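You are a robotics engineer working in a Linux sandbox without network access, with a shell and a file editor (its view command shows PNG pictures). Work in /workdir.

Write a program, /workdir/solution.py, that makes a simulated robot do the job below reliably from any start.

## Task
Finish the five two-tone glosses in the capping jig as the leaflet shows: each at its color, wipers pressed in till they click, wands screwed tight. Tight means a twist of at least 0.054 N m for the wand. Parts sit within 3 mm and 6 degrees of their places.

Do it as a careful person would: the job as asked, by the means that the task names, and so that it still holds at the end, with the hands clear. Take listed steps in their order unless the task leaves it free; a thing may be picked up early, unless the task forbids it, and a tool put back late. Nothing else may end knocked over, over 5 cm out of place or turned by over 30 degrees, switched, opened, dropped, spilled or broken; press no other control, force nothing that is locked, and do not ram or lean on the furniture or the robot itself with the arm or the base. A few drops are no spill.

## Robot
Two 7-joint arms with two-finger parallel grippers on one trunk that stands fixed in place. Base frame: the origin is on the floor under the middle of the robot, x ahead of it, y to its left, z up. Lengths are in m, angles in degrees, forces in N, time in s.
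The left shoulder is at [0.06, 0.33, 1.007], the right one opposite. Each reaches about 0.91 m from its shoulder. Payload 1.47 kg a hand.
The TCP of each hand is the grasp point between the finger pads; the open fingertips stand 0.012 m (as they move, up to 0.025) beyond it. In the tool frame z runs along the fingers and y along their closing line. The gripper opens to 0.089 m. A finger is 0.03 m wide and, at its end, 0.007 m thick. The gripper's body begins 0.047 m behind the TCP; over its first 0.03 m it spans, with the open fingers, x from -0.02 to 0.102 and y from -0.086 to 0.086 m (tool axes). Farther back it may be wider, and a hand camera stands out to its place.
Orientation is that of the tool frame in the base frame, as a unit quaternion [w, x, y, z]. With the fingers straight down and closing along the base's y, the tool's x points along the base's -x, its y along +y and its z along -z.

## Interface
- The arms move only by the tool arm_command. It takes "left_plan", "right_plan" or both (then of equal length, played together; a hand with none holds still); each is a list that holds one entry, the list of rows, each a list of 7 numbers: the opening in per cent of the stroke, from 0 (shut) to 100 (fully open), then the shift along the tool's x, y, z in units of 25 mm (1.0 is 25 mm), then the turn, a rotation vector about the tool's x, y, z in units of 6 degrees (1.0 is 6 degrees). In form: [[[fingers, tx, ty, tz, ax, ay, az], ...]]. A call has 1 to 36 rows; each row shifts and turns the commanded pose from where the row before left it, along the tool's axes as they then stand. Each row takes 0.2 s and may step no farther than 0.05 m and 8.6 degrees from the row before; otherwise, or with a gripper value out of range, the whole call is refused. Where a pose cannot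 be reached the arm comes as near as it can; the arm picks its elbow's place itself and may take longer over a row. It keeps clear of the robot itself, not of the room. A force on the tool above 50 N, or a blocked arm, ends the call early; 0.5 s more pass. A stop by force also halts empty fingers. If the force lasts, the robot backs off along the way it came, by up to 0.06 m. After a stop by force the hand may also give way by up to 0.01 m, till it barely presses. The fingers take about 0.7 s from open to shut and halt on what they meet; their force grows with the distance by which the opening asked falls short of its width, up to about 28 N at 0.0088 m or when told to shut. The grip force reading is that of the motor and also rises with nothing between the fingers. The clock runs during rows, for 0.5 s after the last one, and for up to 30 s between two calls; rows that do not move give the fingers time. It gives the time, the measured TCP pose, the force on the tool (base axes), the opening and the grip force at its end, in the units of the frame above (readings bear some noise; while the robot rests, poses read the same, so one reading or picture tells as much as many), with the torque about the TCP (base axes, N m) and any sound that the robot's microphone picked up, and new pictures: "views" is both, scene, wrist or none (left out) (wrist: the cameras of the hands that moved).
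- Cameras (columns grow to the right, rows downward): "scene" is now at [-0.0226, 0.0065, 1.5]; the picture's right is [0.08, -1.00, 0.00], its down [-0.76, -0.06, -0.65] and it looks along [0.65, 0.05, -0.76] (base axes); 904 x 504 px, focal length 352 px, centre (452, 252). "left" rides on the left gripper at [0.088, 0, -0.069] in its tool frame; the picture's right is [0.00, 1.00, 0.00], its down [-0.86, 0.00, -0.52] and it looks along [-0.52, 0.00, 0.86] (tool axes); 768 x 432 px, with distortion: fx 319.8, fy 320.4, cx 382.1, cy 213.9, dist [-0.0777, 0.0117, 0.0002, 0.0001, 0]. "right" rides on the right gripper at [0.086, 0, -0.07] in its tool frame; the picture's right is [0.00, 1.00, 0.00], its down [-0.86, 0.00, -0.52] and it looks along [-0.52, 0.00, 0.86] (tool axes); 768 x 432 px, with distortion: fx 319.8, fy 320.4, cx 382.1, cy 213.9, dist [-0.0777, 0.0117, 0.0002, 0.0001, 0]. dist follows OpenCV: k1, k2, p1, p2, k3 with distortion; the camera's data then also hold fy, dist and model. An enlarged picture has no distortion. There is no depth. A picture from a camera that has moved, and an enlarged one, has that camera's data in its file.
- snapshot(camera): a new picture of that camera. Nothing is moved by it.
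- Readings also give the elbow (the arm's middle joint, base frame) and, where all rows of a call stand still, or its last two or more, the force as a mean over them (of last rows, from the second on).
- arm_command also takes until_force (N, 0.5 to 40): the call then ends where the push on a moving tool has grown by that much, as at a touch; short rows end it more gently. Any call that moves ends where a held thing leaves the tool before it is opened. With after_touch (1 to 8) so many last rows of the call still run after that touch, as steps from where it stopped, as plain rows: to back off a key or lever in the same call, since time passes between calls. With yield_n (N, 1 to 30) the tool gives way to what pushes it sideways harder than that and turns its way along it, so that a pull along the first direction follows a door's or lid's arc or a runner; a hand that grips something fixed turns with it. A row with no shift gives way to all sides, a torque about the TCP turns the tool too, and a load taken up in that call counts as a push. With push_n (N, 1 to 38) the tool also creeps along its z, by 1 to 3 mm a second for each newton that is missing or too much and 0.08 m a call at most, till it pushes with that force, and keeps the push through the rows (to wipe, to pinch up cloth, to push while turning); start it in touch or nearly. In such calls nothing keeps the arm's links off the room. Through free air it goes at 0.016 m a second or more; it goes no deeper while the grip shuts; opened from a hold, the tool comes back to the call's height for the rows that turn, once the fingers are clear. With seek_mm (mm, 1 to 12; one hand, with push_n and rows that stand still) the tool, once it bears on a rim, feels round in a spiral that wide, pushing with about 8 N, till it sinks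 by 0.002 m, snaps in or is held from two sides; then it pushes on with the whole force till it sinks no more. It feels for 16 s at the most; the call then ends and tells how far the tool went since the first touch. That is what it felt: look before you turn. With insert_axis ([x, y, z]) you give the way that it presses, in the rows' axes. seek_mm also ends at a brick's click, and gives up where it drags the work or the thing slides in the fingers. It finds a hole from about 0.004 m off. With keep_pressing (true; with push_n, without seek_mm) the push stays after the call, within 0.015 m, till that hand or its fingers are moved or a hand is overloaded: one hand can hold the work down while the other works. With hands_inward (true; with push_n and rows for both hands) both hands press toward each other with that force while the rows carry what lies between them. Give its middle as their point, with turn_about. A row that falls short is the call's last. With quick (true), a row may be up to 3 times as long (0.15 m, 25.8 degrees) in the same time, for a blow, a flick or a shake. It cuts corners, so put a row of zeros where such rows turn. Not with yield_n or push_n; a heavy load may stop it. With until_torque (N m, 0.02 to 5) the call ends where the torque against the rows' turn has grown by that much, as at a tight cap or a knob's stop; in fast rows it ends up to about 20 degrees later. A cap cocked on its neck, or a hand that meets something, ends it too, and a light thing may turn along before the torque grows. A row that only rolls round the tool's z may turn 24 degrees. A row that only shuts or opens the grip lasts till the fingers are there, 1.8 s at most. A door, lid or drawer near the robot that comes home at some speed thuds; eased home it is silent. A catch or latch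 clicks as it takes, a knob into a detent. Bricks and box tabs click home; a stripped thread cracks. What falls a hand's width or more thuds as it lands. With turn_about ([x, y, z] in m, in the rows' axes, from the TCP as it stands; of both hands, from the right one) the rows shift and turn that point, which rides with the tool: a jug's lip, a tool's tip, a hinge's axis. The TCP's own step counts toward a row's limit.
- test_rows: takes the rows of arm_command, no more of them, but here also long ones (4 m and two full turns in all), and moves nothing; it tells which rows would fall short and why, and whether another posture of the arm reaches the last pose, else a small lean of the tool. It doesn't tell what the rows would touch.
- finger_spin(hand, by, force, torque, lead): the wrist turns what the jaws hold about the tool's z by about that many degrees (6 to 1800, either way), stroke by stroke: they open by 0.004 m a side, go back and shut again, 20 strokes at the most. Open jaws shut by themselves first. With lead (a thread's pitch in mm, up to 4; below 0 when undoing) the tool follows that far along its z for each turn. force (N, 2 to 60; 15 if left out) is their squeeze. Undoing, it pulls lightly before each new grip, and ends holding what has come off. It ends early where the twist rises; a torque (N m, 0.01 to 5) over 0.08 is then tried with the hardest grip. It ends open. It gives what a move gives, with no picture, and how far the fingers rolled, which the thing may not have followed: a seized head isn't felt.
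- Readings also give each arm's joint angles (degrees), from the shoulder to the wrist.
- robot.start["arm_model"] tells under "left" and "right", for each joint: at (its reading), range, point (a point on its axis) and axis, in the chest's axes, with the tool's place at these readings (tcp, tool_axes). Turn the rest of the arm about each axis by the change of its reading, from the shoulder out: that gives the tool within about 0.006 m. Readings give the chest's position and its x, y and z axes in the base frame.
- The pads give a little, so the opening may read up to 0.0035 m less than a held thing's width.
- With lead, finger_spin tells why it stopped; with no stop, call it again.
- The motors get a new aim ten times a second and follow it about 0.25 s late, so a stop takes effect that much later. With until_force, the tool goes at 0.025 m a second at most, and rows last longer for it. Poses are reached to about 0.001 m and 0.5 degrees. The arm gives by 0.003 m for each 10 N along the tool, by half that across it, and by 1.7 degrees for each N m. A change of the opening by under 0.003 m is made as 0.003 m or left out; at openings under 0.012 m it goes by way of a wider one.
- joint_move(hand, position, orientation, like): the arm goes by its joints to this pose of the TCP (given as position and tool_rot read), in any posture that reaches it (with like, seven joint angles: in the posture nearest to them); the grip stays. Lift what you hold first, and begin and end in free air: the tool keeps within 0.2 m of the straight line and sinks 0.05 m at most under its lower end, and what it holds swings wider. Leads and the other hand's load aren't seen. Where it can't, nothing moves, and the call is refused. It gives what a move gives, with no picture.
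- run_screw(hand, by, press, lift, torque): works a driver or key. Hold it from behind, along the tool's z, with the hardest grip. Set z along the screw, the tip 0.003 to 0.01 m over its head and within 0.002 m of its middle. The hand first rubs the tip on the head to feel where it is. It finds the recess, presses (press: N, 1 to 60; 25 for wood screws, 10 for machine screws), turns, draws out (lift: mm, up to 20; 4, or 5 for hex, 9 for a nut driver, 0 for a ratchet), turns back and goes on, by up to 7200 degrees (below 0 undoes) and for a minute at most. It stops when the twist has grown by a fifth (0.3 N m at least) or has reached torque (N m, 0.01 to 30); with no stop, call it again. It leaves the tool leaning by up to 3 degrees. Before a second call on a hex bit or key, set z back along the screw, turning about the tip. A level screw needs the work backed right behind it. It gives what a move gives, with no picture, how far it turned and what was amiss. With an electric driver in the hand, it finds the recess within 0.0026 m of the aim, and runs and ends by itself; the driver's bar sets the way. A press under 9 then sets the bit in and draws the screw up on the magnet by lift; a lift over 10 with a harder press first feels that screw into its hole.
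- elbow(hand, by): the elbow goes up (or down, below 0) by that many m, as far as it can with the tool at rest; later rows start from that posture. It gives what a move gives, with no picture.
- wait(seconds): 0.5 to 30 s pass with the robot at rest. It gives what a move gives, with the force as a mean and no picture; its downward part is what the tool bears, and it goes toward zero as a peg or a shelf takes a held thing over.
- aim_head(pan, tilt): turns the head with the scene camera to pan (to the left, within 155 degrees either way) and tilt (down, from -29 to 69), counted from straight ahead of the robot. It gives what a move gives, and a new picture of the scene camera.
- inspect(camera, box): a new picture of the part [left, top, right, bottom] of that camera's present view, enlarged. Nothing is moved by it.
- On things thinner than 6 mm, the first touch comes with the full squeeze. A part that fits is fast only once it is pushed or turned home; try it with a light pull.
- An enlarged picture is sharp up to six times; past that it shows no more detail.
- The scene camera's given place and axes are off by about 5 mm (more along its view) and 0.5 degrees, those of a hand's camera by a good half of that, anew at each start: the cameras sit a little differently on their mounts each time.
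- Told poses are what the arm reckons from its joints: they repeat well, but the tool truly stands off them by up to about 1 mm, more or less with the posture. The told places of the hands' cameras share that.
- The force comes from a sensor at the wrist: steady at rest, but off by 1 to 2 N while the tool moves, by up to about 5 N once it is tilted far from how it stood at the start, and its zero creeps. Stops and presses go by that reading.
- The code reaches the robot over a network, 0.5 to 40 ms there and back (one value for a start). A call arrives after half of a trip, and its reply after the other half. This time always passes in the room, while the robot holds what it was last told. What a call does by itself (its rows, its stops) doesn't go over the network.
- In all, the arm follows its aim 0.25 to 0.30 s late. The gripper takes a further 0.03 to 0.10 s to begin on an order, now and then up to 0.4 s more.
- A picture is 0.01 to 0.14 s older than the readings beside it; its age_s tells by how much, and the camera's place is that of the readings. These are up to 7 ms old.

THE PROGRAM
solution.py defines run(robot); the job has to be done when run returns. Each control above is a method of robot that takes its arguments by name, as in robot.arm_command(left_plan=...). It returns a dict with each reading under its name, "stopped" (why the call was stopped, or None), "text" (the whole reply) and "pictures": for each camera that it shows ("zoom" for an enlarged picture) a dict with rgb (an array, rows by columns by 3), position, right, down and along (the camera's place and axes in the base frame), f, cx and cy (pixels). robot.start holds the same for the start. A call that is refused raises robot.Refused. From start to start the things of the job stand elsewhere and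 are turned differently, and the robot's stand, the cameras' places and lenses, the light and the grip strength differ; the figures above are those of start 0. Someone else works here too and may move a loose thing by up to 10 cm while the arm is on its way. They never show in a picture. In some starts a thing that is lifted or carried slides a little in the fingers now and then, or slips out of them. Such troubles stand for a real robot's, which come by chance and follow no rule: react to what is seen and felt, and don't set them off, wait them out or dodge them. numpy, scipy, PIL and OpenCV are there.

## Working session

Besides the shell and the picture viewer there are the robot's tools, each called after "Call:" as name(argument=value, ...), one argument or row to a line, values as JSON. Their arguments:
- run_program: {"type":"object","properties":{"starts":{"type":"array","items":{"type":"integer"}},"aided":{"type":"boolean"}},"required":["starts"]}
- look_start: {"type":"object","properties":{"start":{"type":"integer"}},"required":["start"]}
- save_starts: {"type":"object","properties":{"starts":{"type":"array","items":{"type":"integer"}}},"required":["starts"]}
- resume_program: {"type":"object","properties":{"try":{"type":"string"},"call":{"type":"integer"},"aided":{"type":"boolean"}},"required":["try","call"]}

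Start 0 reads:
clock: 0.0
left_position: [0.4254, 0.1817, 1.0647]
left_tool_rot: [0.0, 0.001, 1.0, 0.0]
left_force: [0.0, 0.0, 0.0]
left_wrist_torque: [0.0, 0.0, 0.0]
left_finger_gap: 0.0889
left_gripper_force: 0.1
left_joint angles: [39.0, -17.0, -14.4, 117.7, -4.3, 78.9, -154.1]
left_elbow: [0.0389, 0.3639, 1.3018]
right_position: [0.3484, -0.6088, 1.1022]
right_tool_rot: [-0.001, -0.001, 1.0, 0.0]
right_force: [0.0, 0.0, 0.0]
right_wrist_torque: [0.0, 0.0, 0.0]
right_finger_gap: 0.0889
right_gripper_force: 0.0
right_joint angles: [-53.5, -14.8, 8.1, 110.0, 2.0, 84.7, 134.0]
right_elbow: [0.051, -0.306, 1.3038]
chest position: [-0.0, 0.0001, 1.0069]
chest axes: [[1.0, -0.0002, 0.0], [0.0002, 1.0, 0.0], [0.0, 0.0, 1.0]]
head pan, tilt: [4.6, 49.6]
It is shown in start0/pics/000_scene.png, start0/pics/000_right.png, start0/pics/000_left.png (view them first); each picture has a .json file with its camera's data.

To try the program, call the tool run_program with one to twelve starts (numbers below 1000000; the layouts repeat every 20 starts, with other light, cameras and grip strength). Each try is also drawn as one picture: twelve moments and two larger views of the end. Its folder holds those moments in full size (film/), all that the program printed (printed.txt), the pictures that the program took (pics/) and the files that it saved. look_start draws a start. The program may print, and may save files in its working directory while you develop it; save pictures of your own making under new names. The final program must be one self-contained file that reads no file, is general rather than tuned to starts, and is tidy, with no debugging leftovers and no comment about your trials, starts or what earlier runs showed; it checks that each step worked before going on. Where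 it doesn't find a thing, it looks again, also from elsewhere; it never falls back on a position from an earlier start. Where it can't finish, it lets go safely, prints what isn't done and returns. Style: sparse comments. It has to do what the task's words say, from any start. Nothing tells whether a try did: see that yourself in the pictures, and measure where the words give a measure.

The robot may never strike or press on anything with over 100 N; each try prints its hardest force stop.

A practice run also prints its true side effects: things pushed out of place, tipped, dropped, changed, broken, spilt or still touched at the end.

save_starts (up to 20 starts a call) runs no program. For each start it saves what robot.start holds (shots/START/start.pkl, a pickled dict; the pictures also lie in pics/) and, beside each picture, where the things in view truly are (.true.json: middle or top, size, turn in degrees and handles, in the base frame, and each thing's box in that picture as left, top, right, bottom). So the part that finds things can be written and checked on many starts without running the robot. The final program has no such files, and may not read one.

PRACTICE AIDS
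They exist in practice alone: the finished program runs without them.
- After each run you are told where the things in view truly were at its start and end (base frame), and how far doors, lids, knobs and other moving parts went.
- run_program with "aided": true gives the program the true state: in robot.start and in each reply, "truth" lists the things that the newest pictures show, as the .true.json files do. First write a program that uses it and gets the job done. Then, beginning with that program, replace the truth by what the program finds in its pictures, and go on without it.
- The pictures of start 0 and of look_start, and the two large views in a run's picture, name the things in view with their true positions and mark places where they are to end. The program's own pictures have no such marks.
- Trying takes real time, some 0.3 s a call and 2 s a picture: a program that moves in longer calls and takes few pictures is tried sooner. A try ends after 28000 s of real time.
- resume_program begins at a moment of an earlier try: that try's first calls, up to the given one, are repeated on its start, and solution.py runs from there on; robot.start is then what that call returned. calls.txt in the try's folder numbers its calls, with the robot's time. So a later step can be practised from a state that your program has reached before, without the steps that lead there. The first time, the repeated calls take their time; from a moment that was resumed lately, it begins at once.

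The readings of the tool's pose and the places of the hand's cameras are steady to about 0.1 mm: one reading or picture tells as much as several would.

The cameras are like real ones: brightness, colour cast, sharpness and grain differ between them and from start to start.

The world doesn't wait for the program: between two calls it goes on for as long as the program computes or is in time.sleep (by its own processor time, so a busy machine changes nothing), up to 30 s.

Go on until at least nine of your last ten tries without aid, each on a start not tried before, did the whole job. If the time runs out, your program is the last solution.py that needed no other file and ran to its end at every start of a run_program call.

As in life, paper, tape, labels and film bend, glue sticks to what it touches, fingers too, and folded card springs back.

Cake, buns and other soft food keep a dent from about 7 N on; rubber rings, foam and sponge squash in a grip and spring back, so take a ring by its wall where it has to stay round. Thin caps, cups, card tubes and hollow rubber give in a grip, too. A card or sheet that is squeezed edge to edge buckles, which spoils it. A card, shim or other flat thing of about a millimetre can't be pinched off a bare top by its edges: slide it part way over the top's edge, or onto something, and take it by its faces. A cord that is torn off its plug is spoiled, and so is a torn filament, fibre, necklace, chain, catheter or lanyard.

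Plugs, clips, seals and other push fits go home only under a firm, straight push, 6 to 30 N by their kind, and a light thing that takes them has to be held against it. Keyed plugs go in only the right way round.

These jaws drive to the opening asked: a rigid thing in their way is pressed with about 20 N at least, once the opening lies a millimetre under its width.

```bash
cd /workdir; ls -laR . | head -50; cat start0/pics/*.json; nproc; python3 -c "import cv2, numpy, scipy; print(cv2.__version__, numpy.__version__, scipy.__version__)"
```

```text
.:
total 16
drwxr-xr-x  4 agent agent 4096 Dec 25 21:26 .
drwxr-xr-x 22 root  root  4096 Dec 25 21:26 ..
drwxr-xr-x  2 agent agent 4096 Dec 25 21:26 pics
drwxr-xr-x  3 agent agent 4096 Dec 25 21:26 start0

./pics:
total 8
drwxr-xr-x 2 agent agent 4096 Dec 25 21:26 .
drwxr-xr-x 4 agent agent 4096 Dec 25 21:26 ..

./start0:
total 12
drwxr-xr-x 3 agent agent 4096 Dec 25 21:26 .
drwxr-xr-x 4 agent agent 4096 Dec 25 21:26 ..
drwxr-xr-x 2 agent agent 4096 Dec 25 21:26 pics

./start0/pics:
total 1504
drwxr-xr-x 2 agent agent   4096 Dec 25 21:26 .
drwxr-xr-x 3 agent agent   4096 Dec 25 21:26 ..
-rw-r--r-- 1 agent agent    274 Jan  1  1970 000_left.json
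-rw-r--r-- 1 agent agent 484417 Jan  1  1970 000_left.png
-rw-r--r-- 1 agent agent    273 Jan  1  1970 000_right.json
-rw-r--r-- 1 agent agent 454814 Jan  1  1970 000_right.png
-rw-r--r-- 1 agent agent    194 Jan  1  1970 000_scene.json
-rw-r--r-- 1 agent agent 570090 Jan  1  1970 000_scene.png
{"position": [0.3376, 0.1821, 1.1341], "right": [0.0011, 1.0, 0.0005], "down": [0.8564, -0.0011, 0.5163], "along": [0.5163, -0.0002, -0.8564], "f": 319.8, "cx": 382.1, "cy": 213.9, "fy": 320.4, "dist": [-0.0777, 0.0117, 0.0002, 0.0001, 0], "model": "radial", "age_s": 0.018}{"position": [0.2627, -0.6088, 1.1718], "right": [-0.0022, 1.0, -0.0002], "down": [0.8565, 0.0019, 0.5162], "along": [0.5162, 0.001, -0.8565], "f": 319.8, "cx": 382.1, "cy": 213.9, "fy": 320.4, "dist": [-0.0777, 0.0117, 0.0002, 0.0001, 0], "model": "radial", "age_s": 0.02}{"position": [-0.0226, 0.0065, 1.5], "right": [0.0809, -0.9967, 0.0], "down": [-0.7585, -0.0615, -0.6487], "along": [0.6466, 0.0525, -0.761], "f": 351.7, "cx": 452.0, "cy": 252.0, "age_s": 0.03}2
4.12.0 2.3.5 1.16.1
```

View /workdir/start0/pics/000_scene.png

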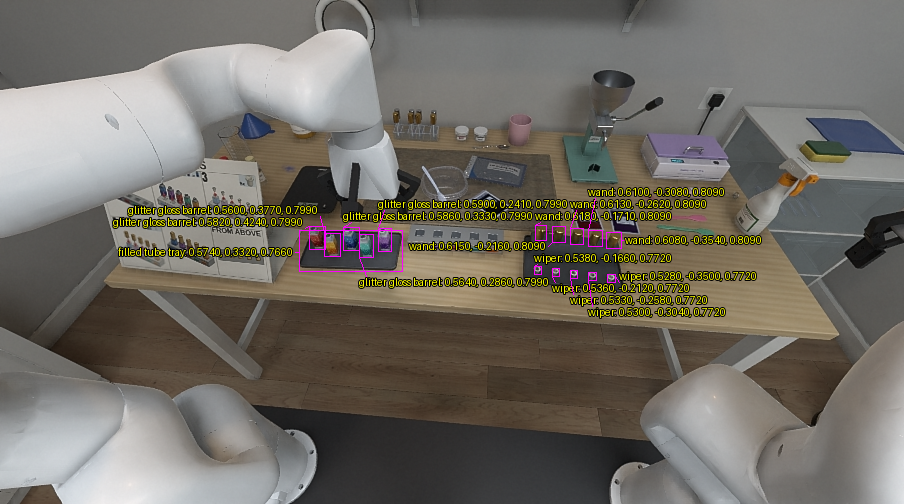

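View /workdir/start0/pics/000_right.png

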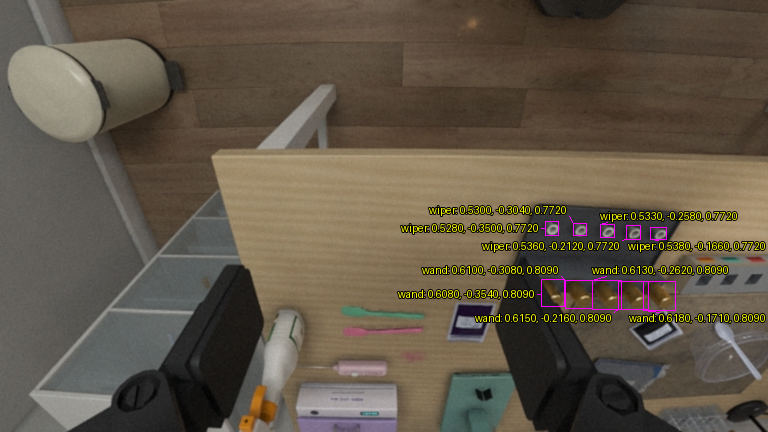

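View /workdir/start0/pics/000_left.png

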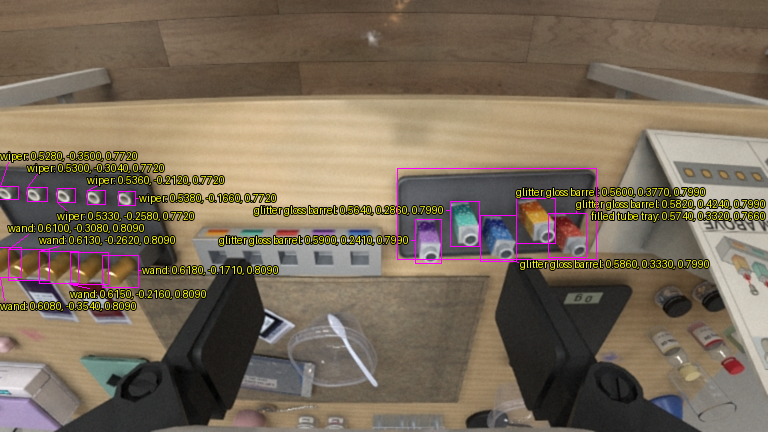

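Call:
save_starts(
  starts=[0,1,2,3,4,5,6,7,8,9,10,11,12,13,14,15,16,17,18,19],
)

```text
shots/0: start.pkl, pics/000_scene.true.json, pics/000_right.true.json, pics/000_left.true.json
shots/1: start.pkl, pics/000_scene.true.json, pics/000_right.true.json, pics/000_left.true.json
shots/2: start.pkl, pics/000_scene.true.json, pics/000_right.true.json, pics/000_left.true.json
shots/3: start.pkl, pics/000_scene.true.json, pics/000_right.true.json, pics/000_left.true.json
shots/4: start.pkl, pics/000_scene.true.json, pics/000_right.true.json, pics/000_left.true.json
shots/5: start.pkl, pics/000_scene.true.json, pics/000_right.true.json, pics/000_left.true.json
shots/6: start.pkl, pics/000_scene.true.json, pics/000_right.true.json, pics/000_left.true.json
shots/7: start.pkl, pics/000_scene.true.json, pics/000_right.true.json, pics/000_left.true.json
shots/8: start.pkl, pics/000_scene.true.json, pics/000_right.true.json, pics/000_left.true.json
shots/9: start.pkl, pics/000_scene.true.json, pics/000_right.true.json, pics/000_left.true.json
shots/10: start.pkl, pics/000_scene.true.json, pics/000_right.true.json, pics/000_left.true.json
shots/11: start.pkl, pics/000_scene.true.json, pics/000_right.true.json, pics/000_left.true.json
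shots/12: start.pkl, pics/000_scene.true.json, pics/000_right.true.json, pics/000_left.true.json
shots/13: start.pkl, pics/000_scene.true.json, pics/000_right.true.json, pics/000_left.true.json
shots/14: start.pkl, pics/000_scene.true.json, pics/000_right.true.json, pics/000_left.true.json
shots/15: start.pkl, pics/000_scene.true.json, pics/000_right.true.json, pics/000_left.true.json
shots/16: start.pkl, pics/000_scene.true.json, pics/000_right.true.json, pics/000_left.true.json
shots/17: start.pkl, pics/000_scene.true.json, pics/000_right.true.json, pics/000_left.true.json
shots/18: start.pkl, pics/000_scene.true.json, pics/000_right.true.json, pics/000_left.true.json
shots/19: start.pkl, pics/000_scene.true.json, pics/000_right.true.json, pics/000_left.true.json
```

```bash
cd /workdir; ls shots/0 shots/0/pics; cat shots/0/pics/000_scene.true.json; echo; python3 -c "
import pickle
d=pickle.load(open('shots/0/start.pkl','rb'))
for k,v in d.items():
    if k=='pictures':
        for c,p in v.items(): print(c,{a:(b.shape if a=='rgb' else b) for a,b in p.items()})
    else: print(k,repr(v))
"
```

```text
shots/0:
pics
start.pkl

shots/0/pics:
000_left.json
000_left.png
000_left.true.json
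000_right.json
000_right.png
000_right.true.json
000_scene.json
000_scene.png
000_scene.true.json
{"time_s": 0.0, "things": [{"name": "glitter gloss barrel", "centre": [0.586, 0.333, 0.799], "size": [0.024, 0.024, 0.071], "yaw": -95.0, "tilt": 0, "foot_top_z": [0.764, 0.835], "box": [343, 227, 359, 250]}, {"name": "glitter gloss barrel", "centre": [0.59, 0.241, 0.799], "size": [0.024, 0.024, 0.071], "yaw": -91.0, "tilt": 0, "foot_top_z": [0.764, 0.835], "box": [378, 228, 391, 251]}, {"name": "glitter gloss barrel", "centre": [0.582, 0.424, 0.799], "size": [0.024, 0.024, 0.071], "yaw": -87.0, "tilt": 0, "foot_top_z": [0.764, 0.835], "box": [309, 226, 325, 249]}, {"name": "glitter gloss barrel", "centre": [0.564, 0.286, 0.799], "size": [0.024, 0.024, 0.071], "yaw": -83.0, "tilt": 0, "foot_top_z": [0.764, 0.835], "box": [359, 234, 373, 257]}, {"name": "glitter gloss barrel", "centre": [0.56, 0.377, 0.799], "size": [0.024, 0.024, 0.071], "yaw": -79.0, "tilt": 0, "foot_top_z": [0.764, 0.835], "box": [324, 233, 340, 256]}, {"name": "wiper", "centre": [0.538, -0.166, 0.772], "size": [0.017, 0.016, 0.016], "yaw": -93.0, "tilt": 0, "foot_top_z": [0.764, 0.78], "box": [534, 266, 541, 274]}, {"name": "wand", "centre": [0.618, -0.171, 0.809], "size": [0.024, 0.024, 0.083], "yaw": -93.0, "tilt": 0, "foot_top_z": [0.767, 0.85], "box": [535, 225, 546, 240]}, {"name": "wiper", "centre": [0.536, -0.212, 0.772], "size": [0.017, 0.016, 0.016], "yaw": -93.0, "tilt": 0, "foot_top_z": [0.764, 0.78], "box": [552, 268, 559, 276]}, {"name": "wand", "centre": [0.615, -0.216, 0.809], "size": [0.024, 0.024, 0.083], "yaw": -93.0, "tilt": 0, "foot_top_z": [0.767, 0.85], "box": [552, 226, 565, 242]}, {"name": "wiper", "centre": [0.533, -0.258, 0.772], "size": [0.017, 0.016, 0.016], "yaw": -93.0, "tilt":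 0, "foot_top_z": [0.764, 0.78], "box": [570, 270, 577, 278]}, {"name": "wand", "centre": [0.613, -0.262, 0.809], "size": [0.024, 0.024, 0.083], "yaw": -93.0, "tilt": 0, "foot_top_z": [0.767, 0.85], "box": [570, 228, 583, 244]}, {"name": "wiper", "centre": [0.53, -0.304, 0.772], "size": [0.017, 0.016, 0.016], "yaw": -93.0, "tilt": 0, "foot_top_z": [0.764, 0.78], "box": [588, 272, 596, 280]}, {"name": "wand", "centre": [0.61, -0.308, 0.809], "size": [0.024, 0.024, 0.083], "yaw": -93.0, "tilt": 0, "foot_top_z": [0.767, 0.85], "box": [588, 230, 602, 246]}, {"name": "wiper", "centre": [0.528, -0.35, 0.772], "size": [0.017, 0.016, 0.016], "yaw": -93.0, "tilt": 0, "foot_top_z": [0.764, 0.78], "box": [607, 274, 615, 282]}, {"name": "wand", "centre": [0.608, -0.354, 0.809], "size": [0.024, 0.024, 0.083], "yaw": -93.0, "tilt": 0, "foot_top_z": [0.767, 0.85], "box": [606, 232, 621, 248]}, {"name": "filled tube tray", "centre": [0.574, 0.332, 0.766], "size": [0.26, 0.13, 0.012], "yaw": -87.0, "tilt": 0, "foot_top_z": [0.76, 0.772], "box": [299, 230, 402, 271]}]}
stopped None
text 'clock: 0.0\nleft_position: [0.4254, 0.1817, 1.0647]\nleft_tool_rot: [0.0, 0.001, 1.0, 0.0]\nleft_force: [0.0, 0.0, 0.0]\nleft_wrist_torque: [0.0, 0.0, 0.0]\nleft_finger_gap: 0.0889\nleft_gripper_force: 0.1\nleft_joint angles: [39.0, -17.0, -14.4, 117.7, -4.3, 78.9, -154.1]\nleft_elbow: [0.0389, 0.3639, 1.3018]\nright_position: [0.3484, -0.6088, 1.1022]\nright_tool_rot: [-0.001, -0.001, 1.0, 0.0]\nright_force: [0.0, 0.0, 0.0]\nright_wrist_torque: [0.0, 0.0, 0.0]\nright_finger_gap: 0.0889\nright_gripper_force: 0.0\nright_joint angles: [-53.5, -14.8, 8.1, 110.0, 2.0, 84.7, 134.0]\nright_elbow: [0.051, -0.306, 1.3038]\nchest position: [-0.0, 0.0001, 1.0069]\nchest axes: [[1.0, -0.0002, 0.0], [0.0002, 1.0, 0.0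], [0.0, 0.0, 1.0]]\nhead pan, tilt: [4.6, 49.6]'
clock 0.0
left_position [0.4254, 0.1817, 1.0647]
left_tool_rot [0.0, 0.001, 1.0, 0.0]
left_force [0.0, 0.0, 0.0]
left_wrist_torque [0.0, 0.0, 0.0]
left_finger_gap 0.0889
left_gripper_force 0.1
left_joint angles [39.0, -17.0, -14.4, 117.7, -4.3, 78.9, -154.1]
left_elbow [0.0389, 0.3639, 1.3018]
right_position [0.3484, -0.6088, 1.1022]
right_tool_rot [-0.001, -0.001, 1.0, 0.0]
right_force [0.0, 0.0, 0.0]
right_wrist_torque [0.0, 0.0, 0.0]
right_finger_gap 0.0889
right_gripper_force 0.0
right_joint angles [-53.5, -14.8, 8.1, 110.0, 2.0, 84.7, 134.0]
right_elbow [0.051, -0.306, 1.3038]
chest position [-0.0, 0.0001, 1.0069]
chest axes [[1.0, -0.0002, 0.0], [0.0002, 1.0, 0.0], [0.0, 0.0, 1.0]]
head pan, tilt [4.6, 49.6]
scene {'position': array([-0.0226,  0.0065,  1.5   ]), 'right': array([ 0.0809, -0.9967,  0.    ]), 'down': array([-0.7585, -0.0615, -0.6487]), 'along': array([ 0.6466,  0.0525, -0.761 ]), 'f': 351.7, 'cx': 452.0, 'cy': 252.0, 'age_s': 0.03, 'rgb': (504, 904, 3)}
right {'position': array([ 0.2627, -0.6088,  1.1718]), 'right': array([-2.2e-03,  1.0e+00, -2.0e-04]), 'down': array([0.8565, 0.0019, 0.5162]), 'along': array([ 0.5162,  0.001 , -0.8565]), 'f': 319.8, 'cx': 382.1, 'cy': 213.9, 'fy': 320.4, 'dist': array([-0.0777,  0.0117,  0.0002,  0.0001,  0.    ]), 'model': 'radial', 'age_s': 0.02, 'rgb': (432, 768, 3)}
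left {'position': array([0.3376, 0.1821, 1.1341]), 'right': array([1.1e-03, 1.0e+00, 5.0e-04]), 'down': array([ 0.8564, -0.0011,  0.5163]), 'along': array([ 5.163e-01, -2.000e-04, -8.564e-01]), 'f': 319.8, 'cx': 382.1, 'cy': 213.9, 'fy': 320.4, 'dist': array([-0.0777,  0.0117,  0.0002,  0.0001,  0.    ]), 'model': 'radial', 'age_s': 0.018, 'rgb': (432, 768, 3)}
arm_model {'left': {'at': [38.99, -17.05, -14.44, 117.75, -4.27, 78.87, -154.08], 'range': [[-175.0, 175.0], [-116.0, 118.0], [-175.0, 175.0], [-3.0, 181.0], [-175.0, 175.0], [-95.0, 178.0], [-175.0, 175.0]], 'point': [[0.06, 0.33, 0.0], [0.06, 0.33, 0.0], [-0.0068, 0.384, 0.2801], [0.0393, 0.3636, 0.295], [0.3573, 0.215, 0.3044], [0.3573, 0.215, 0.3044], [0.4255, 0.1818, 0.2074]], 'axis': [[0.0, 0.0, -1.0], [0.6292, 0.7772, 0.0], [0.2278, -0.1844, -0.9561], [0.424, 0.9027, -0.0731], [-0.8818, 0.4299, 0.1939], [0.4382, 0.8989, -0.0001], [0.0008, -0.0003, 1.0]], 'slides': [False, False, False, False, False, False, False], 'tcp': [0.4254, 0.1818, 0.0576], 'tool_axes': [[-1.0, 0.0012, 0.0008], [0.0012, 1.0, 0.0003], [-0.0008, 0.0003, -1.0]]}, 'right': {'at': [-53.5, -14.8, 8.06, 109.97, 2.0, 84.72, 134.0], 'range': [[-175.0, 175.0], [-116.0, 118.0], [-175.0, 175.0], [-3.0, 181.0], [-175.0, 175.0], [-95.0, 178.0], [-175.0, 175.0]], 'point': [[0.06, -0.33, 0.0], [0.06, -0.33, 0.0], [0.0155, -0.2698, 0.2833], [0.0513, -0.3058, 0.2966], [0.2956, -0.5539, 0.342], [0.2956, -0.5539, 0.342], [0.3484, -0.6085, 0.245]], 'axis': [[0.0, 0.0, 1.0], [0.8038, 0.5948, 0.0], [-0.152, 0.2054, 0.9668], [0.7153, 0.6979, -0.0358], [0.693, -0.715, -0.0925], [0.718, 0.6961, -0.001], [-0.001, -0.0004, -1.0]], 'slides': [False, False, False, False, False, False, False], 'tcp': [0.3483, -0.6086, 0.0952], 'tool_axes': [[-1.0, -0.002, 0.001], [-0.002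, 1.0, -0.0004], [-0.001, -0.0004, -1.0]]}}
```

View /workdir/shots/0/pics/000_scene.png

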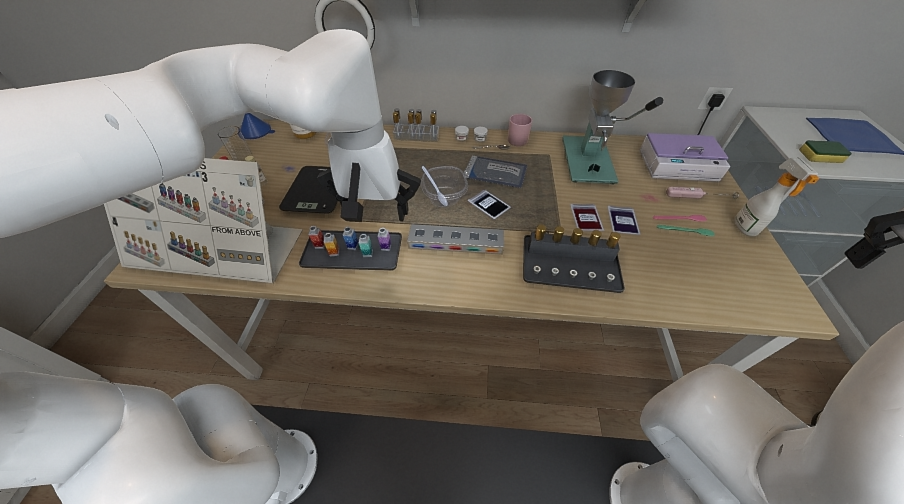

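```bash
cd /workdir; mkdir -p v; python3 -c "
import cv2, numpy as np, json, pickle
for k in range(0,20,10):
    ims=[]
    for s in range(k,k+10):
        im=cv2.imread(f'shots/{s}/pics/000_scene.png')[100:340].copy()
        cv2.putText(im,str(s),(5,25),0,0.9,(0,0,255),2)
        ims.append(im)
    cv2.imwrite(f'v/m{k}.png',np.vstack([np.hstack(ims[i:i+2]) for i in range(0,10,2)]))
for s in range(20):
    d=pickle.load(open(f'shots/{s}/start.pkl','rb'))
    T={}
    for c in ['scene','left','right']:
        for t in json.load(open(f'shots/{s}/pics/000_{c}.true.json'))['things']:
            T[(t['name'],tuple(t['centre']))]=t
    print(s,d['left_position'],d['right_position'],d['head pan, tilt'],d['chest position'])
    for n in sorted(set(k[0] for k in T)):
        print('   ',n,[(k[1],T[k]['yaw']) for k in sorted(T,key=lambda k:k[1][1]) if k[0]==n], [T[k]['size'] for k in T if k[0]==n][0])
"
```

```text
0 [0.4254, 0.1817, 1.0647] [0.3484, -0.6088, 1.1022] [4.6, 49.6] [-0.0, 0.0001, 1.0069]
    filled tube tray [((0.574, 0.332, 0.766), -87.0)] [0.26, 0.13, 0.012]
    glitter gloss barrel [((0.59, 0.241, 0.799), -91.0), ((0.564, 0.286, 0.799), -83.0), ((0.586, 0.333, 0.799), -95.0), ((0.56, 0.377, 0.799), -79.0), ((0.582, 0.424, 0.799), -87.0)] [0.024, 0.024, 0.071]
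    wand [((0.608, -0.354, 0.809), -93.0), ((0.61, -0.308, 0.809), -93.0), ((0.613, -0.262, 0.809), -93.0), ((0.615, -0.216, 0.809), -93.0), ((0.618, -0.171, 0.809), -93.0)] [0.024, 0.024, 0.083]
    wiper [((0.528, -0.35, 0.772), -93.0), ((0.53, -0.304, 0.772), -93.0), ((0.533, -0.258, 0.772), -93.0), ((0.536, -0.212, 0.772), -93.0), ((0.538, -0.166, 0.772), -93.0)] [0.017, 0.016, 0.016]Traceback (most recent call last):
  File "<string>", line 16, in <module>
    print(s,d['left_position'],d['right_position'],d['head pan, tilt'],d['chest position'])
                                                   ~^^^^^^^^^^^^^^^^^^
KeyError: 'head pan, tilt'
```

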